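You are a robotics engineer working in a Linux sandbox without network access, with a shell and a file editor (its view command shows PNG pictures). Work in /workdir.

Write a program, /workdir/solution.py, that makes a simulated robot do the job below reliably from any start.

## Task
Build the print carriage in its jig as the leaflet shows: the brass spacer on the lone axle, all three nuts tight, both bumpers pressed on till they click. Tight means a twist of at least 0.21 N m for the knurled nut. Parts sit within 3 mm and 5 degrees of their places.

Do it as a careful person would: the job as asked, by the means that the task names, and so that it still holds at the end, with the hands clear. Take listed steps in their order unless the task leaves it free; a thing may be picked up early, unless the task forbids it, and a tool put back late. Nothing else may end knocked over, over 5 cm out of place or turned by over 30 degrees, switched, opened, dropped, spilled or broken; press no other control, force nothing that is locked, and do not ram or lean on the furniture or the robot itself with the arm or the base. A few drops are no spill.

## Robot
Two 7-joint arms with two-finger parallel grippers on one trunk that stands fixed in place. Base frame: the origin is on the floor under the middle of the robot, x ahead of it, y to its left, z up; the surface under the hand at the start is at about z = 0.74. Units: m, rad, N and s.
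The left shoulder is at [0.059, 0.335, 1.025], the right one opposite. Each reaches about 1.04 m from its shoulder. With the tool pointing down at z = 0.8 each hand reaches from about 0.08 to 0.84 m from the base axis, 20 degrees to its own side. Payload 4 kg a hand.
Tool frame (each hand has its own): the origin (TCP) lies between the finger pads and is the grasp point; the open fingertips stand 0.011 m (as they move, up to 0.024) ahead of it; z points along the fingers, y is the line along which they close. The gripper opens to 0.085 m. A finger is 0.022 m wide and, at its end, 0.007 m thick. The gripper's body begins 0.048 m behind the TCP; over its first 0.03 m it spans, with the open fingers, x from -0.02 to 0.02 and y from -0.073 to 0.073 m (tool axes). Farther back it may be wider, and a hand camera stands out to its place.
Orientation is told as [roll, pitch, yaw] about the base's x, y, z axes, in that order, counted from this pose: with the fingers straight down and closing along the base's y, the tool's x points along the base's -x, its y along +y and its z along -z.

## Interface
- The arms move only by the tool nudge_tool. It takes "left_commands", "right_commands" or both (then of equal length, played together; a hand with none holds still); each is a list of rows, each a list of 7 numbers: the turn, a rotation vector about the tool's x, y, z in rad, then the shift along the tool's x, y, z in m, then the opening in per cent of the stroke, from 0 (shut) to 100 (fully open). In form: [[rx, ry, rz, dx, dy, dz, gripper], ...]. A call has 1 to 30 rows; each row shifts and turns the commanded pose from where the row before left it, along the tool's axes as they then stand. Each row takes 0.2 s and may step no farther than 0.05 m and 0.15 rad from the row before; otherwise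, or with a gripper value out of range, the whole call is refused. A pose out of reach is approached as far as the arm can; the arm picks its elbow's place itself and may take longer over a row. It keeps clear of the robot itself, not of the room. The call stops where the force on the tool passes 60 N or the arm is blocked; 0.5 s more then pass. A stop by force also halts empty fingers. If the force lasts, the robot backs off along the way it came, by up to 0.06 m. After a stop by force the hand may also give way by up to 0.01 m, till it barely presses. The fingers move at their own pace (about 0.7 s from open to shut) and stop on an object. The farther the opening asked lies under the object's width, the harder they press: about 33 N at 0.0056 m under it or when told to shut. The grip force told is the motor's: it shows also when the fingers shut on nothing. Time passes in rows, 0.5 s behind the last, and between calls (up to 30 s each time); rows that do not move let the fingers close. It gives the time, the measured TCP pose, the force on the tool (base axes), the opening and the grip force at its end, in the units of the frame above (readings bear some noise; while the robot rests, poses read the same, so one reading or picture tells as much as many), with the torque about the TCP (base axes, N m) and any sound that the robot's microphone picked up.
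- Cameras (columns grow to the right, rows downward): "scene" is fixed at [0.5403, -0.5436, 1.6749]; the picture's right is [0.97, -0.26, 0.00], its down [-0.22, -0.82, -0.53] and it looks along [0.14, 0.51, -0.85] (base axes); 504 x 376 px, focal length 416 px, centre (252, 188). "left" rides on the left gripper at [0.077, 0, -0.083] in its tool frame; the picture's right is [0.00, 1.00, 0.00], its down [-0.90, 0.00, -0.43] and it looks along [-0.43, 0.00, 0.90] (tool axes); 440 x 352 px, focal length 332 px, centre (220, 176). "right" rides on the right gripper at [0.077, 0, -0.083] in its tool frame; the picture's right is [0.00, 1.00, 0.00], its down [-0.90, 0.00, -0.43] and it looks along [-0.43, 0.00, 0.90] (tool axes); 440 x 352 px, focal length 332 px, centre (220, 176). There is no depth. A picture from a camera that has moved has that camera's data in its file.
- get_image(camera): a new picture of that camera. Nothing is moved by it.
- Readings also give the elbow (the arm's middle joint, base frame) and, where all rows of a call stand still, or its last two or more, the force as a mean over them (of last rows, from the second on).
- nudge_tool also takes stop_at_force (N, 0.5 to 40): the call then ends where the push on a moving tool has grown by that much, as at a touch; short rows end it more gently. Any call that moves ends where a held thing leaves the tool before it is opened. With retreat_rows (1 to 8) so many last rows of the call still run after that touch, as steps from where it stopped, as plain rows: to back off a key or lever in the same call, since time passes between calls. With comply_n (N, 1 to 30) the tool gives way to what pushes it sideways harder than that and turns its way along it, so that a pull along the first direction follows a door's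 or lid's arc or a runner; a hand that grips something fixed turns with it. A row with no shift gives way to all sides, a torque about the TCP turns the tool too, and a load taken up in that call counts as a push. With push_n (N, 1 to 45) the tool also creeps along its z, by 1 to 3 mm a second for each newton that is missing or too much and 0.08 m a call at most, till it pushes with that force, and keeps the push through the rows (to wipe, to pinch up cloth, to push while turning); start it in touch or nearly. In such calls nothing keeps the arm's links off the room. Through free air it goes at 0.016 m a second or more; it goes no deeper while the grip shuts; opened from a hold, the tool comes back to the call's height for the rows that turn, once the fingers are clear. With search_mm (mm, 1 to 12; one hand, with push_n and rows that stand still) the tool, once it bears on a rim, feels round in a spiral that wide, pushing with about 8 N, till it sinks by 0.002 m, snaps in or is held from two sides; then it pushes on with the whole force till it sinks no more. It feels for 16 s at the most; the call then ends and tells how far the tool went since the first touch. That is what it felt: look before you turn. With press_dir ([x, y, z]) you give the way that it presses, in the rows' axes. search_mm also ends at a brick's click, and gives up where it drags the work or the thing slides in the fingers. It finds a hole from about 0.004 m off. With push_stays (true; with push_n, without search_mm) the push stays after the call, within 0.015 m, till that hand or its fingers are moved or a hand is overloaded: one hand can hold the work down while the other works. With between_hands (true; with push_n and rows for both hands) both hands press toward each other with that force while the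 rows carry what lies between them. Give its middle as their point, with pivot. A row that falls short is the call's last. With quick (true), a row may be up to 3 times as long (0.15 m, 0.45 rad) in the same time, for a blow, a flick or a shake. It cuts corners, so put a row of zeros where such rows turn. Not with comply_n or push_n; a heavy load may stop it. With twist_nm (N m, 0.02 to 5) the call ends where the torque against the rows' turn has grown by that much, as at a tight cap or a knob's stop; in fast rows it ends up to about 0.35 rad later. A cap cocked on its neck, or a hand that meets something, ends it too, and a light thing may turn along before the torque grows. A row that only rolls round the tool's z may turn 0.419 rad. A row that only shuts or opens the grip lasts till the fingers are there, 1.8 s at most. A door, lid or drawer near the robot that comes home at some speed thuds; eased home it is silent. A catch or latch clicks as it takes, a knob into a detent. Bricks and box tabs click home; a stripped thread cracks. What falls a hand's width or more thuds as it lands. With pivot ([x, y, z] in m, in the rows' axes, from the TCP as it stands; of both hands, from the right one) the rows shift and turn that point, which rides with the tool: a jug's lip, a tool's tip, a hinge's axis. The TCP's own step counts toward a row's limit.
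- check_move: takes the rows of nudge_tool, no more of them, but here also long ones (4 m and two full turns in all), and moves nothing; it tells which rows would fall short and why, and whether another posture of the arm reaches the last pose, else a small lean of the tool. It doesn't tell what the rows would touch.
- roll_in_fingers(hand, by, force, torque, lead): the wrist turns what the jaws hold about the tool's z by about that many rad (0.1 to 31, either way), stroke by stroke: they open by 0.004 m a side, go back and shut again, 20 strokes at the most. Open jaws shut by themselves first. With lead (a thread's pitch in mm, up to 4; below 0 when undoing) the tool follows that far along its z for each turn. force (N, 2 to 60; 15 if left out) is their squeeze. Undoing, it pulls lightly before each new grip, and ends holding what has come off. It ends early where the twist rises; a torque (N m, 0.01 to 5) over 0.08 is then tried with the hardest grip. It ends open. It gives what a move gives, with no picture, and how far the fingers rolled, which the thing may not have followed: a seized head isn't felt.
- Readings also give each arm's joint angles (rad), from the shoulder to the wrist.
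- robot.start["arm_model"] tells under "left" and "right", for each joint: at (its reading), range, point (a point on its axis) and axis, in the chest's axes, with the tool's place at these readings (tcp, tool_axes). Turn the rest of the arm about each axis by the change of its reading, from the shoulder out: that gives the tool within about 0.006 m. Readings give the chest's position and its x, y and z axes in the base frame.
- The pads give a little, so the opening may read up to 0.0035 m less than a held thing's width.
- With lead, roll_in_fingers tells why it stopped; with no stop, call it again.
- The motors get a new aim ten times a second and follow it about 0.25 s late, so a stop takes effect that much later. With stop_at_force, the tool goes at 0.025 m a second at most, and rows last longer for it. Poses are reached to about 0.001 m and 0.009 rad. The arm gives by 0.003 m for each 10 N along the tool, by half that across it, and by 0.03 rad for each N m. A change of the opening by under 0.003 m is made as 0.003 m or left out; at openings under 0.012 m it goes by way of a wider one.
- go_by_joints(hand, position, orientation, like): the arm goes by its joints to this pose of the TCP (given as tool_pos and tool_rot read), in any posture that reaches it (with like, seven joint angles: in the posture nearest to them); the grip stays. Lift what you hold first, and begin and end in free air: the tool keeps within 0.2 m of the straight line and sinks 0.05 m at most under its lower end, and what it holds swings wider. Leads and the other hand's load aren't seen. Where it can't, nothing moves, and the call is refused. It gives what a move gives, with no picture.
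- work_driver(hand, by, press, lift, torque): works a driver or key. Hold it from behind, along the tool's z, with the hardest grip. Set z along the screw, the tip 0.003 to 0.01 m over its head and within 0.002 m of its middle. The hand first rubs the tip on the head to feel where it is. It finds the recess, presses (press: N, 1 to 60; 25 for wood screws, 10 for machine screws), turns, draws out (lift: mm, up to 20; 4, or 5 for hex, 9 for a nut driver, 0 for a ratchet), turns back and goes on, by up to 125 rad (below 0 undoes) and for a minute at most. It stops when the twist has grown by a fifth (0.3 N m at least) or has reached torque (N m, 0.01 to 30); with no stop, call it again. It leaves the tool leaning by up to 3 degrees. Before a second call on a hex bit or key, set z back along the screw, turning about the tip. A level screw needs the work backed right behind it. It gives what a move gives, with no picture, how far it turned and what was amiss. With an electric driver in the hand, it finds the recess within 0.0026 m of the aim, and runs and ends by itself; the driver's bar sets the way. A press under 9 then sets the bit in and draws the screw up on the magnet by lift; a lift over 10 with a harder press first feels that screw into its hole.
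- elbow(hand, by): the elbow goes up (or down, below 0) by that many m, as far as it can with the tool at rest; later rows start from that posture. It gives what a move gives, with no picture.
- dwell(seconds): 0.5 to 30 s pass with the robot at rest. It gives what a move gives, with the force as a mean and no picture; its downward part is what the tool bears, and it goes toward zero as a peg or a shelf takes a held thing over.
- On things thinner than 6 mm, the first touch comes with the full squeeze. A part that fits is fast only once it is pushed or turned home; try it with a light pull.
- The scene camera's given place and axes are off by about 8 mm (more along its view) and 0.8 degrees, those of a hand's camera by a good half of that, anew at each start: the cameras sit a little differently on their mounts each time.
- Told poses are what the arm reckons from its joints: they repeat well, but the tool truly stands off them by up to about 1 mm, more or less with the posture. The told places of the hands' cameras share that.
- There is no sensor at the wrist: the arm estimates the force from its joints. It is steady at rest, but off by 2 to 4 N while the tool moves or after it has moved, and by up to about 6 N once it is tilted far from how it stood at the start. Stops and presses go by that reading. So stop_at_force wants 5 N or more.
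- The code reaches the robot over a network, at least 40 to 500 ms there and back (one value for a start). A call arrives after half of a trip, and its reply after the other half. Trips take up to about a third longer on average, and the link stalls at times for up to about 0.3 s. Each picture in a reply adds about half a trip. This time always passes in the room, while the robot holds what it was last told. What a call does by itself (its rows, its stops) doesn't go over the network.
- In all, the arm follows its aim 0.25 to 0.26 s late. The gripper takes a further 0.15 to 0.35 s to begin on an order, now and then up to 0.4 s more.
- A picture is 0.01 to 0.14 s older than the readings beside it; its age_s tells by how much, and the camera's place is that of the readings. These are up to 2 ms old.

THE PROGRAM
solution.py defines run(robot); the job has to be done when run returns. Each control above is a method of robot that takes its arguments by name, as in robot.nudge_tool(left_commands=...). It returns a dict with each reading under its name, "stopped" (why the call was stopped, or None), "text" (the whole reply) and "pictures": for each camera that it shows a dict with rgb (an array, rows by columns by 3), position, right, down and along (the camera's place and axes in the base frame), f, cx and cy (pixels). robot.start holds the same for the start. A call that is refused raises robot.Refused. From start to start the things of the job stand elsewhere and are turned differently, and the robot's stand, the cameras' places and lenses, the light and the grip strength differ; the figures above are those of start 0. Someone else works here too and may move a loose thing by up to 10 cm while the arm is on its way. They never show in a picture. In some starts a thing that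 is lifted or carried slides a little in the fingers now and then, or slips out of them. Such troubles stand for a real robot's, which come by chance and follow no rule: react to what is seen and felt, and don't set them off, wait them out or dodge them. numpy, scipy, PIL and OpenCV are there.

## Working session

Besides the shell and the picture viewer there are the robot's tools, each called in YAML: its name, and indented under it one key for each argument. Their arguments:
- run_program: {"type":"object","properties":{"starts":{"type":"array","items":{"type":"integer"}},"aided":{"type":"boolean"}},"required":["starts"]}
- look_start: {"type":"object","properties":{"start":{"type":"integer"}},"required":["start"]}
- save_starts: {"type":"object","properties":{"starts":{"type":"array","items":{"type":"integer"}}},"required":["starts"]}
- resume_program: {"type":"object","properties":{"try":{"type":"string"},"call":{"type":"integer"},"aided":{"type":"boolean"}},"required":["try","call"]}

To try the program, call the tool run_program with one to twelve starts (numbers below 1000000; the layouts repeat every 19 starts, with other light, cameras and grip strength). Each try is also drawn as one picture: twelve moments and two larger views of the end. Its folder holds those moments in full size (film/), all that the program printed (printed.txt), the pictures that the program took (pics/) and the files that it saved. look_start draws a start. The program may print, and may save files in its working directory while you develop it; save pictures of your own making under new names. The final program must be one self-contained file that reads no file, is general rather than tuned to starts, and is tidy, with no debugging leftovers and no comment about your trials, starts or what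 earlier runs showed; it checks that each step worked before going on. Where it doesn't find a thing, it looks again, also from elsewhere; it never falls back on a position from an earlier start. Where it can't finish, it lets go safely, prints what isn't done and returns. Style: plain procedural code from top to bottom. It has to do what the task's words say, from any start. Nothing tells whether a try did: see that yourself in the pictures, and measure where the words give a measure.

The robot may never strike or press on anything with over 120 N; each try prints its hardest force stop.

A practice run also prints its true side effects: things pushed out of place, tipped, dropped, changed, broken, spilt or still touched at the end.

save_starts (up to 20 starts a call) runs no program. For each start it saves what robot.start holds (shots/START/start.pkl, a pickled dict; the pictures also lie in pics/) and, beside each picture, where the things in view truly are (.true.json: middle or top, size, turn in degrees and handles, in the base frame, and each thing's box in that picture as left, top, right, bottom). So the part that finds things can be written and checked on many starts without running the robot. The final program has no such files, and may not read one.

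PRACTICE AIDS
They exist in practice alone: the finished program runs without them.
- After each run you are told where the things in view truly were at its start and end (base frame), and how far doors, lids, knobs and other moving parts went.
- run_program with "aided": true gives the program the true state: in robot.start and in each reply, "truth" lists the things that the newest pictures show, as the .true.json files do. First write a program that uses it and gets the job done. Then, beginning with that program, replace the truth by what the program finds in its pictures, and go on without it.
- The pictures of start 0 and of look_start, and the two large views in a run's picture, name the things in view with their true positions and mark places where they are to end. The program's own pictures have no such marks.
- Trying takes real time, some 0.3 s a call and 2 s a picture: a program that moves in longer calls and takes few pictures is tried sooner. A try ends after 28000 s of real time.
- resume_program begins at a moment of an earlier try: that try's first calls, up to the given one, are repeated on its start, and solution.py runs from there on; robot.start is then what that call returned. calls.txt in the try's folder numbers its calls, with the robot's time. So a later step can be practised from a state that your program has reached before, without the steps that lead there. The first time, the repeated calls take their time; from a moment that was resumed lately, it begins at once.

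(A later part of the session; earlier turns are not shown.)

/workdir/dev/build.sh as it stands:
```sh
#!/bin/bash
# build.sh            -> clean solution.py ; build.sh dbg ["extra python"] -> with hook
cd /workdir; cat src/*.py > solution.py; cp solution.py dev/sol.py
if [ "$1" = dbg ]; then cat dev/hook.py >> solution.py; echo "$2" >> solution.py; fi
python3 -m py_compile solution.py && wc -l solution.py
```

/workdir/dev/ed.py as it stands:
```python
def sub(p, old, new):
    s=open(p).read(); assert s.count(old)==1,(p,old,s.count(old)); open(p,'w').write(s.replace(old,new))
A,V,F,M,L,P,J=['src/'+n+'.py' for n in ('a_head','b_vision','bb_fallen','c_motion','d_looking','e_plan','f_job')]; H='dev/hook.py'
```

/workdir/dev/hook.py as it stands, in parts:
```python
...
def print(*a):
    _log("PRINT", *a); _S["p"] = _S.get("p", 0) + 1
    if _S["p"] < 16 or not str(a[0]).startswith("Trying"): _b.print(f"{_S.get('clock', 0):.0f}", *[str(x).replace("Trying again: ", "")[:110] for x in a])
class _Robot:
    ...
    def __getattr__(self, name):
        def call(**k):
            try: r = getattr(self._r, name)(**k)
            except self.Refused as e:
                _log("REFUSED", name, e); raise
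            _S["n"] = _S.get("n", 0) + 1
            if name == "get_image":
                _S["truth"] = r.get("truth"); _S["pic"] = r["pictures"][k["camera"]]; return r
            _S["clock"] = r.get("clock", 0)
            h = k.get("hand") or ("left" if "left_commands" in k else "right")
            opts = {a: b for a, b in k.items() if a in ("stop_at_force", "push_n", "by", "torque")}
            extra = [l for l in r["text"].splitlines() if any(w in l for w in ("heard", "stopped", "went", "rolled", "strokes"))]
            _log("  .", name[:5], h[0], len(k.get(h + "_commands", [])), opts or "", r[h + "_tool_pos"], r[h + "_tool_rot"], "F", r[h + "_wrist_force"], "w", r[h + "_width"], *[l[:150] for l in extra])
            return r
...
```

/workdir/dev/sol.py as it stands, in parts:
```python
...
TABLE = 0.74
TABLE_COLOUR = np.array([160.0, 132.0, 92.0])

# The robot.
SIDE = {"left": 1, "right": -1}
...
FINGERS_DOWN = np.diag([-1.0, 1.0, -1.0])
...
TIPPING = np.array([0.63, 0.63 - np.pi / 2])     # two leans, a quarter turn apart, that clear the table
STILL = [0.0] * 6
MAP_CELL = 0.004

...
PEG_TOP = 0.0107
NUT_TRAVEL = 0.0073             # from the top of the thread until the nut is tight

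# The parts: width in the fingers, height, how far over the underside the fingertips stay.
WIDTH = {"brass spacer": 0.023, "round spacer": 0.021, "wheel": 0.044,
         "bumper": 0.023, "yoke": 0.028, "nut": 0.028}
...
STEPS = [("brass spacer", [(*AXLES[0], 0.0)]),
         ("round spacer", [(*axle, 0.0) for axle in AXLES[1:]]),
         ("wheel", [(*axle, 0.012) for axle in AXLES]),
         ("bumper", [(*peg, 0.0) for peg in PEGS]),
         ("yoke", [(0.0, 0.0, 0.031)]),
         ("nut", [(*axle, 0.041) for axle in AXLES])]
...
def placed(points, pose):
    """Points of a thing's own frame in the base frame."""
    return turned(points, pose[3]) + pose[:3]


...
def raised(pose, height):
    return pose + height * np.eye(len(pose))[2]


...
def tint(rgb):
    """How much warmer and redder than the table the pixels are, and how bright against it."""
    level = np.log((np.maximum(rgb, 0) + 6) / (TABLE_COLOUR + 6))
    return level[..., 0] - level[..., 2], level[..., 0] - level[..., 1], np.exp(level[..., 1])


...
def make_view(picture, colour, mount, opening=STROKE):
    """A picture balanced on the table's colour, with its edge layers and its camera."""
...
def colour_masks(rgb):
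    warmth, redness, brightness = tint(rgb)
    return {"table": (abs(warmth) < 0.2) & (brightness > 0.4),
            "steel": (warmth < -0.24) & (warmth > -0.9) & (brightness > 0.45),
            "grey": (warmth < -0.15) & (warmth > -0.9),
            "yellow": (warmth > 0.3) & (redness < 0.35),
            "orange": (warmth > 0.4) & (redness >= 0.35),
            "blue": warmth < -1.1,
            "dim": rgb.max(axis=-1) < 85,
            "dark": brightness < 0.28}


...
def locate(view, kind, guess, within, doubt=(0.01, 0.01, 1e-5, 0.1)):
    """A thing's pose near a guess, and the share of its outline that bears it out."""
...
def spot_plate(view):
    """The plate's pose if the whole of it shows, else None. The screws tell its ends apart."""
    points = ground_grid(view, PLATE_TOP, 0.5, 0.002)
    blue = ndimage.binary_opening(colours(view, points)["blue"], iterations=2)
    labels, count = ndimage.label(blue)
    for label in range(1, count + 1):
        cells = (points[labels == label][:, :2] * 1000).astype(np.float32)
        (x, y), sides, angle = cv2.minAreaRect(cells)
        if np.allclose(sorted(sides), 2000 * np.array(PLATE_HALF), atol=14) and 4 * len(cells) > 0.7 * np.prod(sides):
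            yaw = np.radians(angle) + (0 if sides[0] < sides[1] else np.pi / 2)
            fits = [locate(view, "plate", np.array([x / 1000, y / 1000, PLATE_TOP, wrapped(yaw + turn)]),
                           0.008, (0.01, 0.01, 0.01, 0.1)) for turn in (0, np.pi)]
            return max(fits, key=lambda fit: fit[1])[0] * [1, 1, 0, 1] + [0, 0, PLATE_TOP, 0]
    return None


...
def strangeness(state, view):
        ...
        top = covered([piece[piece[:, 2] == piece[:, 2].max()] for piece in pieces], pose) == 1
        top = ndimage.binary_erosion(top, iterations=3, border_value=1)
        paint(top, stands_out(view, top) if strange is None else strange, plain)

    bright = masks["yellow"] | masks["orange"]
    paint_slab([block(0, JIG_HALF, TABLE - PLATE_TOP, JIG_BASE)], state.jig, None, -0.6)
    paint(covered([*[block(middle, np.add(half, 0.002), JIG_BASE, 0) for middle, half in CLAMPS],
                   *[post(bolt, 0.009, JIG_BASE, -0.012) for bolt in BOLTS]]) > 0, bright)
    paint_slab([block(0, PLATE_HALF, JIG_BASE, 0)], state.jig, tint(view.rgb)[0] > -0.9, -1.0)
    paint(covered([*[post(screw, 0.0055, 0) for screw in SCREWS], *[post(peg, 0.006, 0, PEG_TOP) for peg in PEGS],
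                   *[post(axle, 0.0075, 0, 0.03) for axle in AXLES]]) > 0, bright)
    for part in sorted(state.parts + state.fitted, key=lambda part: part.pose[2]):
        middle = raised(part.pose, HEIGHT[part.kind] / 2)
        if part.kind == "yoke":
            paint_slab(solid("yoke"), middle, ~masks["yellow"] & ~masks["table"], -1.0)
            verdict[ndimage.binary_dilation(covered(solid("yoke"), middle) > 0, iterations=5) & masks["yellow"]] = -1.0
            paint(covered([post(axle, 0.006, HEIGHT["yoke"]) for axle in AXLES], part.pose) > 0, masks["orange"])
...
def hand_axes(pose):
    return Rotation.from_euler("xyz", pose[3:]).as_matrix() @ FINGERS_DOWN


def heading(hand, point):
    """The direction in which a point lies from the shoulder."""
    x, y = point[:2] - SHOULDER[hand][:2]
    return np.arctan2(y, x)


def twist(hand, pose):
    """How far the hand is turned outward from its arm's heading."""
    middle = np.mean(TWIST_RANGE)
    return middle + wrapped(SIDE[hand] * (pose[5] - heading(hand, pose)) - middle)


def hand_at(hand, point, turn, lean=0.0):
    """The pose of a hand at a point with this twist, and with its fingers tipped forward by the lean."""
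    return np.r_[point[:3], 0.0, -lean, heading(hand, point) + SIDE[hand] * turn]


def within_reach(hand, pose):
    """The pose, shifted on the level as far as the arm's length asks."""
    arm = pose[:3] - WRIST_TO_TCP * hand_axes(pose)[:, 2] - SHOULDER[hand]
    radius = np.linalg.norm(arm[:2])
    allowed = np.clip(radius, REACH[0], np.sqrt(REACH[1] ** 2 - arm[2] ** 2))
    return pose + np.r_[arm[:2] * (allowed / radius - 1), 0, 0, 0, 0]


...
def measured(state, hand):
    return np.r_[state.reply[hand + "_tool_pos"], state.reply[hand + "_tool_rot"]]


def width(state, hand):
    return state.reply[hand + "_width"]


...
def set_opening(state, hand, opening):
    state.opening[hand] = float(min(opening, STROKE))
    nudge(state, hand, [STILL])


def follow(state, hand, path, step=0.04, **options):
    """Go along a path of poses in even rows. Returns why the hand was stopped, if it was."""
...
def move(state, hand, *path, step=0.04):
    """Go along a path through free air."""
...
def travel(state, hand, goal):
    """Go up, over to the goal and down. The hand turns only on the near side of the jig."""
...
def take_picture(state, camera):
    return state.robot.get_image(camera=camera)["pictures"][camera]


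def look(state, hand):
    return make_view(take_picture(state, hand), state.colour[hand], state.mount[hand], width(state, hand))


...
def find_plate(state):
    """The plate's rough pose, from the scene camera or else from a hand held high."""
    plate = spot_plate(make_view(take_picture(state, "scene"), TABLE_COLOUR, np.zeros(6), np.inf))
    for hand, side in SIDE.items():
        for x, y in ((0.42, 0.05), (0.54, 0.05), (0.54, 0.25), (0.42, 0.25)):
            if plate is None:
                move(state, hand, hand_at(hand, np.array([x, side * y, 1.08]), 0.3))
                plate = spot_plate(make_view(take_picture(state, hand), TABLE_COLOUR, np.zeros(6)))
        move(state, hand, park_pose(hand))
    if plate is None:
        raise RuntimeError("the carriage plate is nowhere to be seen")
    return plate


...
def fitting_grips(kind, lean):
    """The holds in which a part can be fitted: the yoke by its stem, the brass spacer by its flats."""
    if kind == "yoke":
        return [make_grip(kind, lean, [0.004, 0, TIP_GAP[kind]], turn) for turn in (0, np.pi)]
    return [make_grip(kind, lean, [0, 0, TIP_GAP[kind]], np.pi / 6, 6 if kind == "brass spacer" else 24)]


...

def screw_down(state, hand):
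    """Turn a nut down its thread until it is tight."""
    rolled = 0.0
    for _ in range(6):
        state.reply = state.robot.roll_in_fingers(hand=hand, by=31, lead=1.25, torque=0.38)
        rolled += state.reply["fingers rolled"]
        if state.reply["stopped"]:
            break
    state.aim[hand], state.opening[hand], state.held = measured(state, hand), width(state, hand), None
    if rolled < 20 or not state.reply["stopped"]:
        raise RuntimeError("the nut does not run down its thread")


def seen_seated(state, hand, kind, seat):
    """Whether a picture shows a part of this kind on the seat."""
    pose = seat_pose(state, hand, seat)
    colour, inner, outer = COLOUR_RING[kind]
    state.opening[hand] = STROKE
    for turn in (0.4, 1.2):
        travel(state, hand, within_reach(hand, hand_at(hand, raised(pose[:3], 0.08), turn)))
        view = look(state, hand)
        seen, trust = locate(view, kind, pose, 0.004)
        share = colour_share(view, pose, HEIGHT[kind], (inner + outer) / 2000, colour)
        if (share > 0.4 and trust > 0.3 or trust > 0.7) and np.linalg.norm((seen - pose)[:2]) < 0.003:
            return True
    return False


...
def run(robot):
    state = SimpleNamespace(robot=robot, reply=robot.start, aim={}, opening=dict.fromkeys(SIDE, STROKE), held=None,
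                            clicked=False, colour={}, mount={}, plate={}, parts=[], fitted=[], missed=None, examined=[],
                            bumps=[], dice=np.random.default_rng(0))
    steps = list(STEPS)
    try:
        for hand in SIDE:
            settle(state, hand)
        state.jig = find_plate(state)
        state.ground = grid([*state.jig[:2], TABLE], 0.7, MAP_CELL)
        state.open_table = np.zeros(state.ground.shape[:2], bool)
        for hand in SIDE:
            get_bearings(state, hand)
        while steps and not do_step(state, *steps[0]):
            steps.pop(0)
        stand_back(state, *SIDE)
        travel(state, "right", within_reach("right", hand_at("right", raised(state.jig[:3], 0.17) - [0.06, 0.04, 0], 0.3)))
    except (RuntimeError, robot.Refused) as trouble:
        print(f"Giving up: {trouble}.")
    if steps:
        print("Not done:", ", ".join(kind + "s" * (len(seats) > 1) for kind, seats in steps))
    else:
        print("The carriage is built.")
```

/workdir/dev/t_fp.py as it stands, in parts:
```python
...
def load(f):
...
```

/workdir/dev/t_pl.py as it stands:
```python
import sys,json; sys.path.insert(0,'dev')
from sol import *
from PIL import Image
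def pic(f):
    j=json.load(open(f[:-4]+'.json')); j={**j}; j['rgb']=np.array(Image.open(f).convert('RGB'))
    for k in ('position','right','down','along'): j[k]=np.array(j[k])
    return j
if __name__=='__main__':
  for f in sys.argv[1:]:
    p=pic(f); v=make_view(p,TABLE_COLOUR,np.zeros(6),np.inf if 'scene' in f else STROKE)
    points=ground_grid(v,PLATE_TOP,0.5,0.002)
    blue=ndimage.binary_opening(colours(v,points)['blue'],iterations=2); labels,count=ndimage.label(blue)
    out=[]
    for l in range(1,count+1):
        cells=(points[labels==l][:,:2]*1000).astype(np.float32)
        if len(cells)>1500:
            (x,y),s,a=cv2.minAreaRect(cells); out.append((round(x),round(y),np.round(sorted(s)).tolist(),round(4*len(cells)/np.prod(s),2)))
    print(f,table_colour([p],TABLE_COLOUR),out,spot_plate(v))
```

View /workdir/runs/019_start106/film.png

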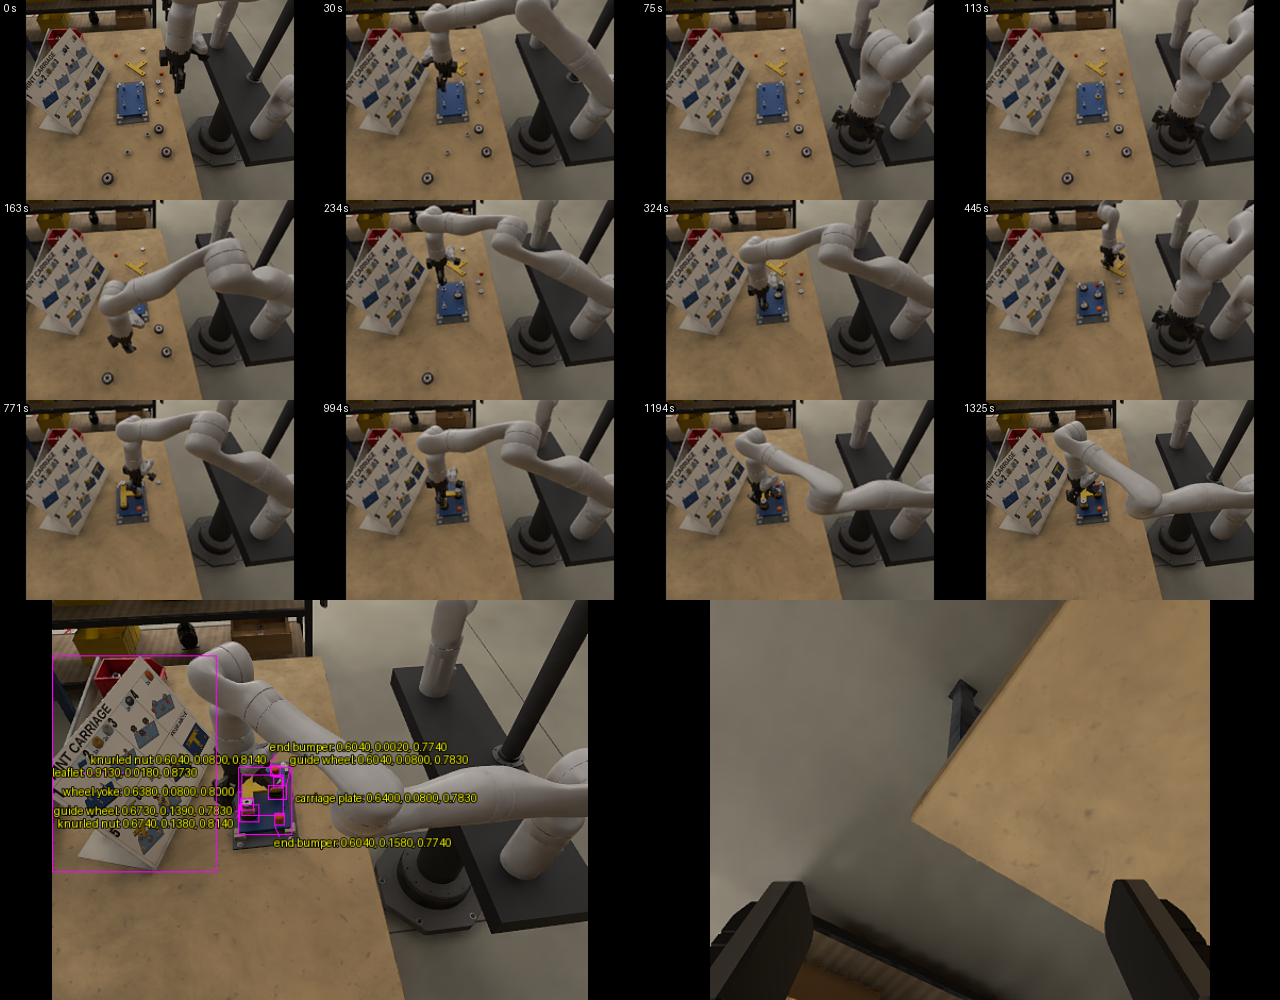

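```bash
cd /workdir; for r in 019_start10{0,1,2,3,4,5,6}; do echo $r; grep "roll_" runs/$r/log.txt | sed -E 's/\{[^}]*\}//; s/F \[[^]]*\]//; s/fingers rolled/r/; s/the twist at the wrist rose to the torque asked for/TIGHT/' | awk '{printf "%s %s z%s yaw%s r%s n%s %s %s| ", $1,$5,$9,$12,$16,$18,$20,$21} END{print ""}' ; done | tr -d '],' | cut -c1-700
```

```text
019_start100
611.2 r z0.8385 yaw1.134 r17.977 n6  | 671.4 r z0.8384 yaw0.253 r13.439 n5  | 721.1 r z0.837 yaw3.115 r6.493 n5 TIGHT | 818.7 l z0.8373 yaw-0.883 r13.439 n5  | 878.2 l z0.8346 yaw-0.889 r12.566 n5  | 944.4 l z0.832 yaw0.754 r11.886 n6 TIGHT | 1366.0 r z0.8391 yaw1.126 r17.977 n6  | 1425.8 r z0.8368 yaw0.429 r13.265 n5  | 1486.6 r z0.8372 yaw2.038 r7.645 n7 TIGHT | 
019_start101
512.2 r z0.8367 yaw0.864 r17.977 n6  | 571.7 r z0.8353 yaw0.161 r13.265 n5  | 629.8 r z0.8353 yaw2.798 r6.51 n6 TIGHT | 728.8 r z0.8374 yaw1.133 r17.977 n6  | 788.9 r z0.8351 yaw0.258 r13.439 n5  | 838.5 r z0.8344 yaw3.091 r6.493 n5 TIGHT | 930.1 l z0.838 yaw-0.787 r13.09 n5  | 989.2 l z0.8344 yaw-0.785 r12.566 n5  | 1065.1 l z0.8321 yaw1.403 r11.903 n7 TIGHT | 
019_start102
489.3 r z0.8396 yaw-2.271 r8.552 n3 the grip| 687.9 r z0.8377 yaw0.86 r17.977 n6  | 747.8 r z0.8346 yaw0.161 r13.265 n5  | 808.7 r z0.8333 yaw1.789 r7.627 n7 TIGHT | 909.9 r z0.8364 yaw1.136 r17.977 n6  | 969.5 r z0.8333 yaw0.442 r13.265 n5  | 1019.8 r z0.832 yaw3.082 r6.51 n5 TIGHT | 1118.9 r z0.8372 yaw0.869 r17.977 n6  | 1180.3 r z0.8347 yaw0.168 r13.265 n5  | 1241.5 r z0.8349 yaw1.887 r7.47 n6  | 1253.4 r z0.8348 yaw1.779 r0.035 n2 TIGHT | 
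019_start103
482.6 r z0.8368 yaw1.134 r17.977 n6  | 555.0 r z0.8334 yaw0.953 r15.882 n6  | 594.3 r z0.8319 yaw-2.444 r3.822 n4 TIGHT | 695.7 r z0.8364 yaw1.141 r17.977 n6  | 755.7 r z0.8337 yaw0.967 r12.741 n5  | 807.5 r z0.8318 yaw-2.887 r6.946 n5 TIGHT | 925.7 l z0.8414 yaw-0.449 r13.265 n5  | 985.2 l z0.8394 yaw-0.457 r12.566 n5  | 1055.8 l z0.8372 yaw0.085 r12.863 n6  | 1067.7 l z0.8373 yaw-0.038 r0.017 n2 TIGHT | 
019_start104
741.1 r z0.8386 yaw1.124 r17.977 n6  | 801.1 r z0.837 yaw0.77 r12.915 n5  | 852.2 r z0.8355 yaw-2.297 r6.964 n5 TIGHT | 947.0 l z0.8398 yaw0.009 r12.566 n5  | 1006.8 l z0.8375 yaw0.012 r12.566 n5  | 1066.5 l z0.8348 yaw0.019 r12.566 n5  | 1087.8 l z0.8347 yaw2.831 r0.192 n2 TIGHT | 1187.9 r z0.8386 yaw0.864 r17.977 n6  | 1247.8 r z0.8365 yaw0.846 r12.566 n5  | 1299.2 r z0.8342 yaw-2.447 r7.4 n5 TIGHT | 
019_start105
576.1 r z0.8386 yaw0.873 r17.977 n6  | 649.8 r z0.8363 yaw0.52 r16.057 n6  | 699.5 r z0.8361 yaw-2.349 r4.782 n6 TIGHT | 799.4 r z0.8383 yaw1.124 r17.977 n6  | 859.2 r z0.8364 yaw0.593 r13.09 n5  | 921.7 r z0.835 yaw-2.442 r7.924 n7 TIGHT | 1022.8 r z0.837 yaw1.135 r17.977 n6  | 1082.1 r z0.8356 yaw0.957 r12.741 n5  | 1133.7 r z0.8351 yaw-2.329 r7.4 n5 TIGHT | 
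019_start106
568.8 r z0.8365 yaw0.876 r17.977 n6  | 640.7 r z0.8332 yaw0.873 r15.708 n6  | 678.1 r z0.8325 yaw-2.269 r3.822 n4 TIGHT | 771.3 l z0.8415 yaw-0.525 r13.09 n5  | 831.2 l z0.8389 yaw-0.525 r12.566 n5  | 906.1 l z0.8373 yaw0.796 r11.903 n7 TIGHT | 993.8 l z0.8388 yaw-0.178 r12.741 n5  | 1066.0 l z0.837 yaw-0.178 r15.708 n6  | 1126.8 l z0.8359 yaw-0.177 r12.566 n5  | 1193.6 l z0.8362 yaw-0.782 r4.189 n8  | 1222.6 l z0.8363 yaw-0.784 r0.035 n5 the arm| 
```

```bash
cd /workdir; cat > solution.py <<'E'
import numpy as np
def show(tag, r):
    print(tag, r["clock"], r["left_tool_pos"], r["left_tool_rot"], "J", r["left_joint angles"], "E", r["left_elbow"], "M", r["left_moment"], r.get("fingers rolled"), r.get("strokes"), r["stopped"])
def run(robot):
    show("start", robot.start)
    for k in range(4):
        r = robot.roll_in_fingers(hand="left", by=31, lead=1.25, torque=0.38)
        show("roll", r)
    print(r["text"][:900])
E
python3 - <<'E'
import pickle,glob
f=sorted(glob.glob('/workdir/shots/*/start.pkl'))[0]; d=pickle.load(open(f,'rb'))
print([ (np if 0 else j['range']) for j in d['arm_model']['left']['joints']] if 'joints' in d['arm_model']['left'] else d['arm_model']['left'])
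E
```

```text
{'at': [-0.13404, 0.50737, -0.68068, 1.46747, 0.32446, 1.28142, 2.56494], 'range': [[-3.05433, 3.05433], [-2.19911, 2.19911], [-3.05433, 3.05433], [0.03491, 2.53073], [-3.05433, 3.05433], [-2.04204, 2.04204], [-3.05433, 3.05433]], 'point': [[0.06, 0.33, -0.1284], [0.0593, 0.3353, 0.0], [0.1597, 0.3553, 0.1839], [0.2582, 0.3636, 0.3697], [0.4228, 0.2491, 0.3122], [0.5077, 0.1936, 0.2819], [0.5076, 0.1934, 0.1145]], 'axis': [[0.0, 0.0, -1.0], [-0.1337, 0.991, 0.0], [0.4815, 0.0649, 0.874], [0.4412, 0.8437, -0.3058], [0.8029, -0.5233, -0.2854], [0.546, 0.8378, -0.0002], [-0.0001, -0.0001, -1.0]], 'slides': [False, False, False, False, False, False, False], 'tcp': [0.5076, 0.1934, -0.0276], 'tool_axes': [[-1.0, 0.0009, 0.0001], [0.0009, 1.0, -0.0001], [-0.0001, -0.0001, -1.0]]}
```

resume_program:
  try: "019_start106"
  call: 358

```text
start 106: the program ran to its end; ended at 1145 s after 4 calls; force stops 0; side effects: none; picture: runs/020_start106/film.png
truly, at the start (base frame, m): round wheel spacer middle [0.67, 0.36, 0.746], turned -55.0 degrees; guide wheel middle [0.751, 0.458, 0.747], turned 2.0 degrees; round wheel spacer middle [0.578, 0.287, 0.746], turned -19.0 degrees; guide wheel middle [0.507, 0.38, 0.747], turned -123.0 degrees; hex wheel spacer middle [0.509, 0.1, 0.746], turned 112.0 degrees; guide wheel middle [0.524, 0.264, 0.747], turned 98.0 degrees; wheel yoke middle [0.58, -0.178, 0.745], turned -50.0 degrees; knurled nut middle [0.549, -0.324, 0.749], turned -97.0 degrees; knurled nut middle [0.484, 0.044, 0.749], turned -21.0 degrees; knurled nut middle [0.49, -0.025, 0.749], turned 82.0 degrees; end bumper middle [0.719, -0.289, 0.75], turned 100.0 degrees; end bumper middle [0.462, -0.094, 0.75], turned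 168.0 degrees; carriage plate middle [0.64, 0.08, 0.783], turned -90.0 degrees
truly, at the end (base frame, m): round wheel spacer middle [0.675, 0.139, 0.77], turned -86.0 degrees; guide wheel middle [0.674, 0.139, 0.783], turned -23.0 degrees; round wheel spacer middle [0.675, 0.023, 0.77], turned -42.0 degrees; guide wheel middle [0.605, 0.08, 0.783], turned -155.0 degrees; hex wheel spacer middle [0.605, 0.081, 0.77], turned 151.0 degrees; guide wheel middle [0.674, 0.022, 0.783], turned 84.0 degrees; wheel yoke middle [0.639, 0.08, 0.8], turned -90.0 degrees; knurled nut middle [0.604, 0.08, 0.814], turned -25.0 degrees; knurled nut middle [0.674, 0.138, 0.814], turned 92.0 degrees; end bumper middle [0.604, 0.002, 0.774], turned 130.0 degrees; end bumper middle [0.604, 0.158, 0.774], turned 16.0 degrees; carriage plate middle [0.64, 0.08, 0.783], turned -90.0 degrees; leaflet middle [0.913, 0.018, 0.873], turned -108.0 degrees
start 934.5 [0.6735, 0.1382, 0.8419] [0.004, -0.003, 0.0] J [0.063, 1.065, -0.661, 0.937, 0.597, 1.299, 2.538] E [0.4259, 0.3142, 1.2329] M [-0.12, -0.09, 0.16] None None stopped in row 7 (left hand): the force on the tool changed by as much as was asked; the commanded pose now lies on the row's line, as far along as the tool got
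roll 993.8 [0.6744, 0.138, 0.839] [0.009, -0.007, -0.178] J [0.072, 1.059, -0.635, 0.944, 0.581, 1.283, 2.719] E [0.4252, 0.3099, 1.2342] M [-0.27, 0.18, 0.13] 12.741 5 None
roll 1066.0 [0.6743, 0.1383, 0.8368] [-0.007, -0.014, -0.178] J [0.059, 1.056, -0.635, 0.963, 0.571, 1.258, 2.724] E [0.4241, 0.3151, 1.235] M [-0.32, -0.01, 0.13] 15.708 6 None
roll 1132.3 [0.6739, 0.1386, 0.8353] [-0.01, 0.014, 1.934] J [0.218, 0.981, -0.197, 0.984, 0.173, 1.175, 0.815] E [0.402, 0.2599, 1.2602] M [-0.35, 0.0, 0.22] 10.402 6 None
roll 1144.6 [0.6741, 0.1388, 0.8355] [-0.005, 0.014, 1.789] J [0.202, 0.99, -0.232, 0.972, 0.199, 1.189, 0.948] E [0.4051, 0.2648, 1.2572] M [-0.39, -0.29, 0.22] 0.017 2 the twist at the wrist rose to the torque asked for
clock: 1144.6
left_tool_pos: [0.6741, 0.1388, 0.8355]
left_tool_rot: [-0.005, 0.014, 1.789]
left_wrist_force: [-0.7, 2.3, 0.3]
left_mean force: [-0.64, 2.26, 0.3]
left_moment: [-0.39, -0.29, 0.22]
left_width: 0.0416
left_grip_force: 0.0
left_joint angles: [0.202, 0.99, -0.232, 0.972, 0.199, 1.189, 0.948]
left_elbow: [0.4051, 0.2648, 1.2572]
right_tool_pos: [0.3803, -0.4499, 0.9998]
right_tool_rot: [0.0, -0.002, -0.958]
right_wrist_force: [0.5, -1.5, 0.3]
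right_mean force: [0.57, -1.48, 0.31]
right_moment: [0.2, 0.01, 0.09]
right_width: 0.0851
right_grip_force: 0.0
right_joint angles: [-0.768, 0.164, -0.469, 1.859, 0.082, 1.138, 2.452]
right_elbow: [0.1031, -0.3798, 1.4399]
chest position: [0.0001, 0.0002, 1.0246]
chest axes: [[1.0, 0.0, 0.0], [0.0, 1.0, 0.0], [0.0, 0.0, 1.0]]
fingers rolled: 0.017
strokes: 2
stopped: the twist at the wrist rose to the torque asked for
```

```bash
cd /workdir; cat > solution.py <<'E'
import numpy as np
def show(tag, r):
    print(tag, r["clock"], r["left_tool_pos"], r["left_tool_rot"], "J", r["left_joint angles"], "E", r["left_elbow"], "M", r["left_moment"], r.get("fingers rolled"), r.get("strokes"), r["stopped"])
def turn_to(robot, r, yaw):
    d = yaw - r["left_tool_rot"][2]; n = int(abs(d) / 0.4) + 1
    r = robot.nudge_tool(left_commands=[[0, 0, 0, 0, 0, 0, 50]])
    r = robot.nudge_tool(left_commands=[[0, 0, -d / n, 0, 0, 0, 50]] * n + [[0, 0, 0, 0, 0, 0, 50]])
    show("turned", r); return r
def run(robot):
    r = robot.start
    for by in (6, 6, 31, 31, 31):
        r = turn_to(robot, r, 2.3)
        r = robot.roll_in_fingers(hand="left", by=by, lead=1.25, torque=0.38)
        show("roll", r)
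        if r["stopped"]: break
E
```

```text
(no output)
```

resume_program:
  try: "019_start106"
  call: 358

```text
start 106: the program ran to its end; ended at 1129 s after 12 calls; force stops 0; side effects: none; picture: runs/021_start106/film.png
truly, at the start (base frame, m): round wheel spacer middle [0.67, 0.36, 0.746], turned -55.0 degrees; guide wheel middle [0.751, 0.458, 0.747], turned 2.0 degrees; round wheel spacer middle [0.578, 0.287, 0.746], turned -19.0 degrees; guide wheel middle [0.507, 0.38, 0.747], turned -123.0 degrees; hex wheel spacer middle [0.509, 0.1, 0.746], turned 112.0 degrees; guide wheel middle [0.524, 0.264, 0.747], turned 98.0 degrees; wheel yoke middle [0.58, -0.178, 0.745], turned -50.0 degrees; knurled nut middle [0.549, -0.324, 0.749], turned -97.0 degrees; knurled nut middle [0.484, 0.044, 0.749], turned -21.0 degrees; knurled nut middle [0.49, -0.025, 0.749], turned 82.0 degrees; end bumper middle [0.719, -0.289, 0.75], turned 100.0 degrees; end bumper middle [0.462, -0.094, 0.75], turned 168.0 degrees; carriage plate middle [0.64, 0.08, 0.783], turned -90.0 degrees
truly, at the end (base frame, m): guide wheel middle [0.674, 0.139, 0.783], turned -23.0 degrees; guide wheel middle [0.605, 0.08, 0.783], turned -155.0 degrees; guide wheel middle [0.674, 0.022, 0.783], turned 84.0 degrees; wheel yoke middle [0.638, 0.08, 0.8], turned -90.0 degrees; knurled nut middle [0.604, 0.08, 0.814], turned -25.0 degrees; knurled nut middle [0.674, 0.138, 0.814], turned 93.0 degrees; end bumper middle [0.604, 0.002, 0.774], turned 130.0 degrees; end bumper middle [0.604, 0.158, 0.774], turned 16.0 degrees; carriage plate middle [0.64, 0.08, 0.783], turned -90.0 degrees; leaflet middle [0.913, 0.018, 0.873], turned -108.0 degrees
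turned 938.4 [0.6732, 0.1379, 0.8411] [0.002, -0.004, 2.305] J [0.663, 1.124, 1.021, 0.972, -0.888, 1.428, 0.967] E [0.3658, 0.102, 1.2021] M [-0.24, -0.03, 0.22] None None None
roll 970.9 [0.6743, 0.1386, 0.8405] [0.007, -0.005, 2.581] J [0.457, 0.998, 0.407, 0.949, -0.361, 1.262, 0.45] E [0.3809, 0.1789, 1.25] M [-0.09, 0.1, 0.16] 6.004 4 None
turned 972.7 [0.6745, 0.1379, 0.8411] [0.005, -0.005, 2.3] J [0.368, 0.984, 0.175, 0.937, -0.155, 1.239, 0.623] E [0.3901, 0.2092, 1.257] M [-0.6, 0.05, 0.05] None None None
roll 1004.7 [0.674, 0.1383, 0.8405] [0.007, -0.002, 2.583] J [0.335, 0.979, 0.096, 0.948, -0.093, 1.222, 0.309] E [0.392, 0.2201, 1.2591] M [-0.21, -0.21, 0.16] 6.004 4 None
turned 1006.5 [0.6738, 0.1386, 0.8404] [0.012, 0.002, 2.299] J [0.232, 0.99, -0.159, 0.939, 0.127, 1.225, 0.48] E [0.4029, 0.254, 1.2569] M [-0.06, -0.01, 0.36] None None None
roll 1069.9 [0.6743, 0.138, 0.8379] [0.005, 0.016, -0.316] J [0.079, 1.077, -0.637, 0.906, 0.574, 1.319, 2.873] E [0.428, 0.3082, 1.2271] M [-0.15, 0.11, 0.09] 15.184 6 None
turned 1073.6 [0.6742, 0.138, 0.8376] [0.009, -0.016, 2.3] J [0.632, 1.114, 0.937, 0.944, -0.817, 1.414, 0.934] E [0.371, 0.1121, 1.206] M [-0.58, 0.02, 0.02] None None None
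roll 1129.1 [0.6743, 0.1382, 0.8363] [0.012, -0.011, 1.8] J [0.356, 0.995, 0.141, 0.929, -0.122, 1.241, 1.105] E [0.3931, 0.2119, 1.253] M [-0.27, -0.08, 0.24] 10.577 6 the twist at the wrist rose to the torque asked for
```

```bash
cd /workdir
cat > /tmp/e2.py <<'E'
import sys; sys.path.insert(0,'dev')
from ed import *
sub(A,"TABLE_COLOUR = np.array([160.0, 132.0, 92.0])\n","TABLE_COLOUR = np.array([160.0, 132.0, 92.0])\nPLATE_WARMTH = -0.8             # the blue plate is colder than this, and all that is grey is warmer\n")
sub(V,'(warmth < -0.24) & (warmth > -0.9)','(warmth < -0.24) & (warmth > PLATE_WARMTH)')
sub(V,'(warmth < -0.15) & (warmth > -0.9)','(warmth < -0.15) & (warmth > PLATE_WARMTH)')
sub(V,'"blue": warmth < -1.1','"blue": warmth < PLATE_WARMTH')
sub(F,'tint(view.rgb)[0] > -0.9, -1.0)','~masks["blue"], -1.0)')
sub(L,'''    plate = spot_plate(make_view(take_picture(state, "scene"), TABLE_COLOUR, np.zeros(6), np.inf))
''','''    plate = spot_plate(make_view(state.robot.start["pictures"]["scene"], TABLE_COLOUR, np.zeros(6), np.inf))
''')
sub(A,"NUT_TRAVEL = 0.0073             # from the top of the thread until the nut is tight\n","NUT_TRAVEL = 0.0073             # from the top of the thread until the nut is tight\nPITCH = 0.00125\n")
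sub(A,"STILL = [0.0] * 6\n","NUT_STROKE = 3.5                # rad, half to each side of the twist below\nNUT_TWIST = 2.4\nSTILL = [0.0] * 6\n")
old=open(J).read(); a=old.index("def screw_down("); b=old.index("def seen_seated(")
new='''def screw_down(state, hand):
    """Turn a nut down its thread until it is tight, in strokes that keep the wrist well inside its range."""
    top, rolled = state.aim[hand], 0.0
    start = SIDE[hand] * (NUT_TWIST - twist(hand, top)) + NUT_STROKE / 2
    for _ in range(18):
        now = SIDE[hand] * (twist(hand, state.aim[hand]) - twist(hand, top))
        pose = raised(top, -min(PITCH * rolled / (2 * np.pi), NUT_TRAVEL))
        state.held = None
        set_opening(state, hand, WIDTH["nut"] + 0.012)
        move(state, hand, *[spun(pose, angle) for angle in np.linspace(now, start, 6)[1:]])
        state.reply = state.robot.roll_in_fingers(hand=hand, by=NUT_STROKE, lead=1000 * PITCH, torque=0.38)
        state.aim[hand] = measured(state, hand)
        rolled += state.reply["fingers rolled"]
        if state.reply["stopped"]:
            break
    state.opening[hand] = width(state, hand)
    if rolled < 20 or not state.reply["stopped"]:
        raise RuntimeError("the nut does not run down its thread")


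'''
open(J,'w').write(old[:a]+new+old[b:])
sub(M,'''def heading(hand, point):''','''def spun(pose, angle):
    """The pose of a hand that is turned back about its own axis."""
    axes = hand_axes(pose) @ Rotation.from_euler("z", -angle).as_matrix()
    return np.r_[pose[:3], Rotation.from_matrix(axes @ FINGERS_DOWN).as_euler("xyz")]


def heading(hand, point):''')
sub(H,'''*[l[:150] for l in extra])''','''*([r[h + "_elbow"], r[h + "_moment"]] if name[:4] == "roll" else []), *[l[:150] for l in extra])''')
E
python3 /tmp/e2.py; cat > dev/x_nut.py <<'E'
def run(robot):
    hand = _HAND
    state = SimpleNamespace(robot=_Robot(robot), reply=robot.start, aim={}, opening={hand: 0.0}, held=None)
    state.aim[hand] = measured(state, hand)
    try: screw_down(state, hand)
    except RuntimeError as e: print(e)
E
dev/build.sh dbg "_HAND='left'
$(cat dev/x_nut.py)"; python3 dev/t_pl.py runs/019_start107/pics/0{00_scene,05_left,08_left,16_right,18_right}.png
```

```text
1568 solution.py
runs/019_start107/pics/000_scene.png [144. 121.  84.] [(370, 93, [85.0, 439.0], np.float64(0.31)), (650, -13, [132.0, 218.0], np.float64(0.95))] None
runs/019_start107/pics/005_left.png [139. 122.  88.] [(636, -15, [126.0, 198.0], np.float64(0.95))] [ 0.64218454 -0.01642661  0.764       0.00362262]
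runs/019_start107/pics/008_left.png [132. 116.  83.] [(638, -15, [124.0, 198.0], np.float64(0.96))] [ 0.64233283 -0.01684089  0.764       0.00458001]
runs/019_start107/pics/016_right.png [126. 105.  73.] [(639, -19, [126.0, 196.0], np.float64(0.97))] [ 0.64856666 -0.01864576  0.764      -0.00206902]
runs/019_start107/pics/018_right.png [130. 108.  75.] [(645, -21, [124.0, 196.0], np.float64(0.96))] [ 6.49176944e-01 -1.94053878e-02  7.64000000e-01 -7.53097328e-04]
```

resume_program:
  try: "019_start106"
  call: 358

```text
start 106: the program ran to its end; ended at 1128 s after 33 calls; force stops 0; side effects: none; picture: runs/022_start106/film.png
truly, at the start (base frame, m): round wheel spacer middle [0.67, 0.36, 0.746], turned -55.0 degrees; guide wheel middle [0.751, 0.458, 0.747], turned 2.0 degrees; round wheel spacer middle [0.578, 0.287, 0.746], turned -19.0 degrees; guide wheel middle [0.507, 0.38, 0.747], turned -123.0 degrees; hex wheel spacer middle [0.509, 0.1, 0.746], turned 112.0 degrees; guide wheel middle [0.524, 0.264, 0.747], turned 98.0 degrees; wheel yoke middle [0.58, -0.178, 0.745], turned -50.0 degrees; knurled nut middle [0.549, -0.324, 0.749], turned -97.0 degrees; knurled nut middle [0.484, 0.044, 0.749], turned -21.0 degrees; knurled nut middle [0.49, -0.025, 0.749], turned 82.0 degrees; end bumper middle [0.719, -0.289, 0.75], turned 100.0 degrees; end bumper middle [0.462, -0.094, 0.75], turned 168.0 degrees; carriage plate middle [0.64, 0.08, 0.783], turned -90.0 degrees
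truly, at the end (base frame, m): guide wheel middle [0.674, 0.139, 0.783], turned -23.0 degrees; guide wheel middle [0.605, 0.08, 0.783], turned -155.0 degrees; guide wheel middle [0.674, 0.022, 0.783], turned 84.0 degrees; wheel yoke middle [0.639, 0.08, 0.8], turned -90.0 degrees; knurled nut middle [0.604, 0.08, 0.814], turned -25.0 degrees; knurled nut middle [0.674, 0.138, 0.814], turned 92.0 degrees; end bumper middle [0.604, 0.002, 0.774], turned 130.0 degrees; end bumper middle [0.604, 0.158, 0.774], turned 16.0 degrees; carriage plate middle [0.64, 0.08, 0.783], turned -90.0 degrees; leaflet middle [0.913, 0.018, 0.873], turned -108.0 degrees
```

```bash
cd /workdir; cut -c1-250 runs/022_start106/log.txt | grep -v "nudge l 1 " | sed -E 's/\{[^}]*\}//'
```

```text
 942.4 #2     . nudge l 29  [0.6731, 0.1386, 0.8415] [0.003, 0.0, -2.433] F [-0.7, 0.3, 0.4] w 0.0403
 952.4 #3     . roll_ l 0  [0.6748, 0.1386, 0.8412] [0.002, 0.002, 0.351] F [0.0, 0.5, 0.9] w 0.0419 [0.421, 0.3, 1.2391] [-0.04, -0.08, 0.0] fingers rolled: 3.491 strokes: 2
 959.3 #5     . nudge l 27  [0.673, 0.1382, 0.8414] [0.0, 0.003, -2.435] F [-0.4, 0.6, 0.0] w 0.0419
 969.1 #6     . roll_ l 0  [0.675, 0.1387, 0.8406] [0.0, -0.003, 0.346] F [-0.2, 0.8, 1.4] w 0.0412 [0.42, 0.3008, 1.2411] [-0.18, 0.03, -0.09] fingers rolled: 3.491 strokes: 2
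 975.9 #8     . nudge l 27  [0.6733, 0.1372, 0.8405] [0.002, 0.009, -2.438] F [1.4, 0.3, -0.9] w 0.0412
 985.6 #9     . roll_ l 0  [0.6751, 0.1387, 0.8397] [0.0, -0.007, 0.348] F [0.1, 0.4, -0.4] w 0.0416 [0.42, 0.3012, 1.2411] [-0.14, 0.15, 0.21] fingers rolled: 3.491 strokes: 2
 992.5 #11    . nudge l 27  [0.6736, 0.138, 0.8397] [-0.007, 0.004, -2.436] F [1.2, 1.1, 0.3] w 0.0416
1002.6 #12    . roll_ l 0  [0.6744, 0.1384, 0.8391] [0.003, -0.005, 0.35] F [0.3, 0.3, -0.3] w 0.0419 [0.4201, 0.2989, 1.2401] [-0.19, -0.05, 0.21] fingers rolled: 3.491 strokes: 2
1009.4 #14    . nudge l 27  [0.6733, 0.1376, 0.8393] [-0.002, 0.005, -2.437] F [0.6, 1.2, 0.4] w 0.0389
1019.2 #15    . roll_ l 0  [0.6752, 0.1385, 0.8386] [0.005, -0.002, 0.344] F [-1.2, 1.2, 0.8] w 0.0412 [0.4208, 0.2992, 1.2381] [-0.32, -0.01, 0.27] fingers rolled: 3.491 strokes: 2
1026.0 #17    . nudge l 27  [0.6728, 0.1384, 0.8385] [-0.003, 0.004, -2.433] F [-0.5, 1.8, 1.5] w 0.0412
1036.1 #18    . roll_ l 0  [0.6748, 0.1383, 0.8384] [0.0, -0.004, 0.347] F [-1.5, 1.1, 0.3] w 0.0416 [0.421, 0.3, 1.2401] [-0.19, -0.38, 0.17] fingers rolled: 3.491 strokes: 2
1042.9 #20    . nudge l 27  [0.6738, 0.1385, 0.8378] [-0.005, 0.009, -2.435] F [0.2, 1.9, -0.1] w 0.0416
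1053.0 #21    . roll_ l 0  [0.6741, 0.1381, 0.8373] [0.003, -0.005, 0.349] F [-0.7, 2.7, -0.8] w 0.0419 [0.4201, 0.2989, 1.24] [-0.56, -0.3, 0.12] fingers rolled: 3.491 strokes: 2
1059.8 #23    . nudge l 27  [0.673, 0.1383, 0.8362] [-0.007, 0.001, -2.435] F [0.0, 0.5, 0.3] w 0.0389
1069.9 #24    . roll_ l 0  [0.6748, 0.1382, 0.836] [0.003, -0.005, 0.346] F [-0.5, 0.9, -0.3] w 0.0412 [0.4211, 0.2989, 1.2391] [-0.19, 0.07, 0.09] fingers rolled: 3.491 strokes: 2
1076.7 #26    . nudge l 27  [0.6738, 0.1384, 0.8364] [-0.007, 0.007, -2.431] F [-0.7, 1.2, -0.7] w 0.0412
1086.5 #27    . roll_ l 0  [0.6746, 0.1383, 0.8358] [0.005, 0.0, 0.346] F [-0.7, 0.6, 0.3] w 0.0416 [0.4219, 0.299, 1.237] [-0.3, -0.29, 0.14] fingers rolled: 3.491 strokes: 2
1093.3 #29    . nudge l 27  [0.6738, 0.1383, 0.8363] [-0.003, 0.01, -2.428] F [0.8, 1.1, 0.6] w 0.0416
1103.4 #30    . roll_ l 0  [0.674, 0.1382, 0.8354] [0.002, -0.011, 0.351] F [0.4, 1.5, 0.6] w 0.0419 [0.42, 0.3001, 1.24] [-0.25, 0.06, 0.2] fingers rolled: 3.491 strokes: 2
1110.2 #32    . nudge l 27  [0.6734, 0.138, 0.8344] [-0.007, 0.002, -2.435] F [-0.2, 1.0, -0.4] w 0.0389
1127.5 #33    . roll_ l 0  [0.6741, 0.1387, 0.8341] [0.0, -0.002, 1.836] F [-0.7, 1.3, -0.8] w 0.0412 [0.407, 0.2619, 1.2531] [-0.35, -0.04, 0.27] fingers rolled: 2.862 strokes: 3 stopped: the twist at the wrist rose to the
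```

```bash
cd /workdir; cat > /tmp/e3.py <<'E'
import sys; sys.path.insert(0,'dev')
from ed import *
sub(V,"atol=14)","atol=26)")
old=open(J).read(); a=old.index("def screw_down("); b=old.index("def seen_seated(")
new='''def turn_nut(state, hand, top, rolled, way):
    """Turn a nut one stroke down its thread, or up, with the wrist well inside its range. Returns why it stopped."""
    now, middle = SIDE[hand] * (np.array([twist(hand, state.aim[hand]), NUT_TWIST]) - twist(hand, top))
    pose = raised(top, -np.clip(PITCH * rolled / (2 * np.pi), 0, NUT_TRAVEL))
    set_opening(state, hand, WIDTH["nut"] + 0.012)
    move(state, hand, *[spun(pose, angle) for angle in np.linspace(now, middle + way * NUT_STROKE / 2, 6)[1:]])
    state.reply = state.robot.roll_in_fingers(hand=hand, by=way * NUT_STROKE, lead=way * 1000 * PITCH, torque=NUT_TORQUE)
    state.aim[hand], state.opening[hand] = measured(state, hand), width(state, hand)
    return state.reply["stopped"] or ""


def screw_down(state, hand):
    """Turn the held nut down its thread until it is tight. One that jams or never gets tight is undone again."""
    grip, top, rolled = state.held, state.aim[hand], 0.0
    state.held = None
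    for _ in range(18):
        reason = turn_nut(state, hand, top, rolled, 1)
        rolled += state.reply["fingers rolled"]
        if "shut on nothing" in reason:
            raise RuntimeError("the nut has come off its axle")
        if "rose to the torque" in reason or "too hard" in reason:
            if rolled > 0.7 * 2 * np.pi * NUT_TRAVEL / PITCH:
                return
            break
    for left in np.arange(rolled, -2 * NUT_STROKE, -NUT_STROKE):
        if turn_nut(state, hand, top, left, -1):
            break
    set_opening(state, hand, 0.0)
    state.held = grip
    raise RuntimeError("the nut does not run down its thread")


'''
open(J,'w').write(old[:a]+new+old[b:])
sub(A,"PITCH = 0.00125\n","PITCH = 0.00125\nNUT_TORQUE = 0.38               # well over the 0.21 N m asked for, as the arm reads a twist roughly\n")
sub(J,'''def run(robot):''','''def inspect(state):
    """Whether a last picture from above shows all three nuts on the carriage."""
    travel(state, "right", within_reach("right", hand_at("right", placed([-0.02, 0, 0.19], state.jig), 0.3)))
    view = look(state, "right")
    return all(locate(view, "nut", part.pose, 0.004)[1] > 0.4 for part in state.fitted if part.kind == "nut")


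def run(robot):''')
sub(J,'''        travel(state, "right", within_reach("right", hand_at("right", raised(state.jig[:3], 0.17) - [0.06, 0.04, 0], 0.3)))
''','''        if not inspect(state):
            steps = steps or STEPS[-1:]
''')
E
python3 /tmp/e3.py; cat > dev/x_nut.py <<'E'
def run(robot):
    hand = _HAND
    state = SimpleNamespace(robot=_Robot(robot), reply=robot.start, aim={}, opening={hand: 0.0}, held=fitting_grips("nut", 0)[0])
    state.aim[hand] = measured(state, hand)
    global turn_nut
    _t = turn_nut
    def turn_nut(state, hand, top, rolled, way):
        r = _t(state, hand, top, rolled, way)
        return "rose to the torque" if way > 0 and rolled > _JAM else r
    try: screw_down(state, hand)
    except RuntimeError as e: print(e)
    if state.held:
        follow(state, hand, [raised(state.aim[hand], 0.03)], 0.012); print(width(state, hand))
E
dev/build.sh dbg "_HAND='left'; _JAM=6
$(cat dev/x_nut.py)"; python3 dev/t_pl.py runs/01[3589]_*/pics/000_scene.png | awk '{print ($NF=="None") ? "NONE " $0 : "ok"}' | sort | uniq -c | cut -c1-220
```

```text
1596 solution.py
      1 NONE runs/018_start50/pics/000_scene.png [133. 103.  70.] [] None
      1 NONE runs/018_start53/pics/000_scene.png [164. 131.  87.] [(376, 107, [45.0, 341.0], np.float64(0.47)), (648, 38, [134.0, 226.0], np.float64(0.87))] None
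     24 ok
```

resume_program:
  try: "019_start106"
  call: 358

```text
start 106: the program ran to its end; ended at 1058 s after 23 calls; force stops 0; side effects: carriage nut is still touched; picture: runs/023_start106/film.png
truly, at the start (base frame, m): round wheel spacer middle [0.67, 0.36, 0.746], turned -55.0 degrees; guide wheel middle [0.751, 0.458, 0.747], turned 2.0 degrees; round wheel spacer middle [0.578, 0.287, 0.746], turned -19.0 degrees; guide wheel middle [0.507, 0.38, 0.747], turned -123.0 degrees; hex wheel spacer middle [0.509, 0.1, 0.746], turned 112.0 degrees; guide wheel middle [0.524, 0.264, 0.747], turned 98.0 degrees; wheel yoke middle [0.58, -0.178, 0.745], turned -50.0 degrees; knurled nut middle [0.549, -0.324, 0.749], turned -97.0 degrees; knurled nut middle [0.484, 0.044, 0.749], turned -21.0 degrees; knurled nut middle [0.49, -0.025, 0.749], turned 82.0 degrees; end bumper middle [0.719, -0.289, 0.75], turned 100.0 degrees; end bumper middle [0.462, -0.094, 0.75], turned 168.0 degrees; carriage plate middle [0.64, 0.08, 0.783], turned -90.0 degrees
truly, at the end (base frame, m): guide wheel middle [0.674, 0.139, 0.783], turned -23.0 degrees; guide wheel middle [0.605, 0.08, 0.783], turned -155.0 degrees; guide wheel middle [0.674, 0.022, 0.783], turned 84.0 degrees; wheel yoke middle [0.639, 0.08, 0.8], turned -90.0 degrees; knurled nut middle [0.604, 0.08, 0.814], turned -25.0 degrees; knurled nut middle [0.674, 0.138, 0.858], turned -57.0 degrees; end bumper middle [0.604, 0.002, 0.774], turned 130.0 degrees; end bumper middle [0.604, 0.158, 0.774], turned 16.0 degrees; carriage plate middle [0.64, 0.08, 0.783], turned -90.0 degrees; leaflet middle [0.913, 0.018, 0.873], turned -108.0 degrees
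1056 the nut does not run down its thread
1058 0.0275
```

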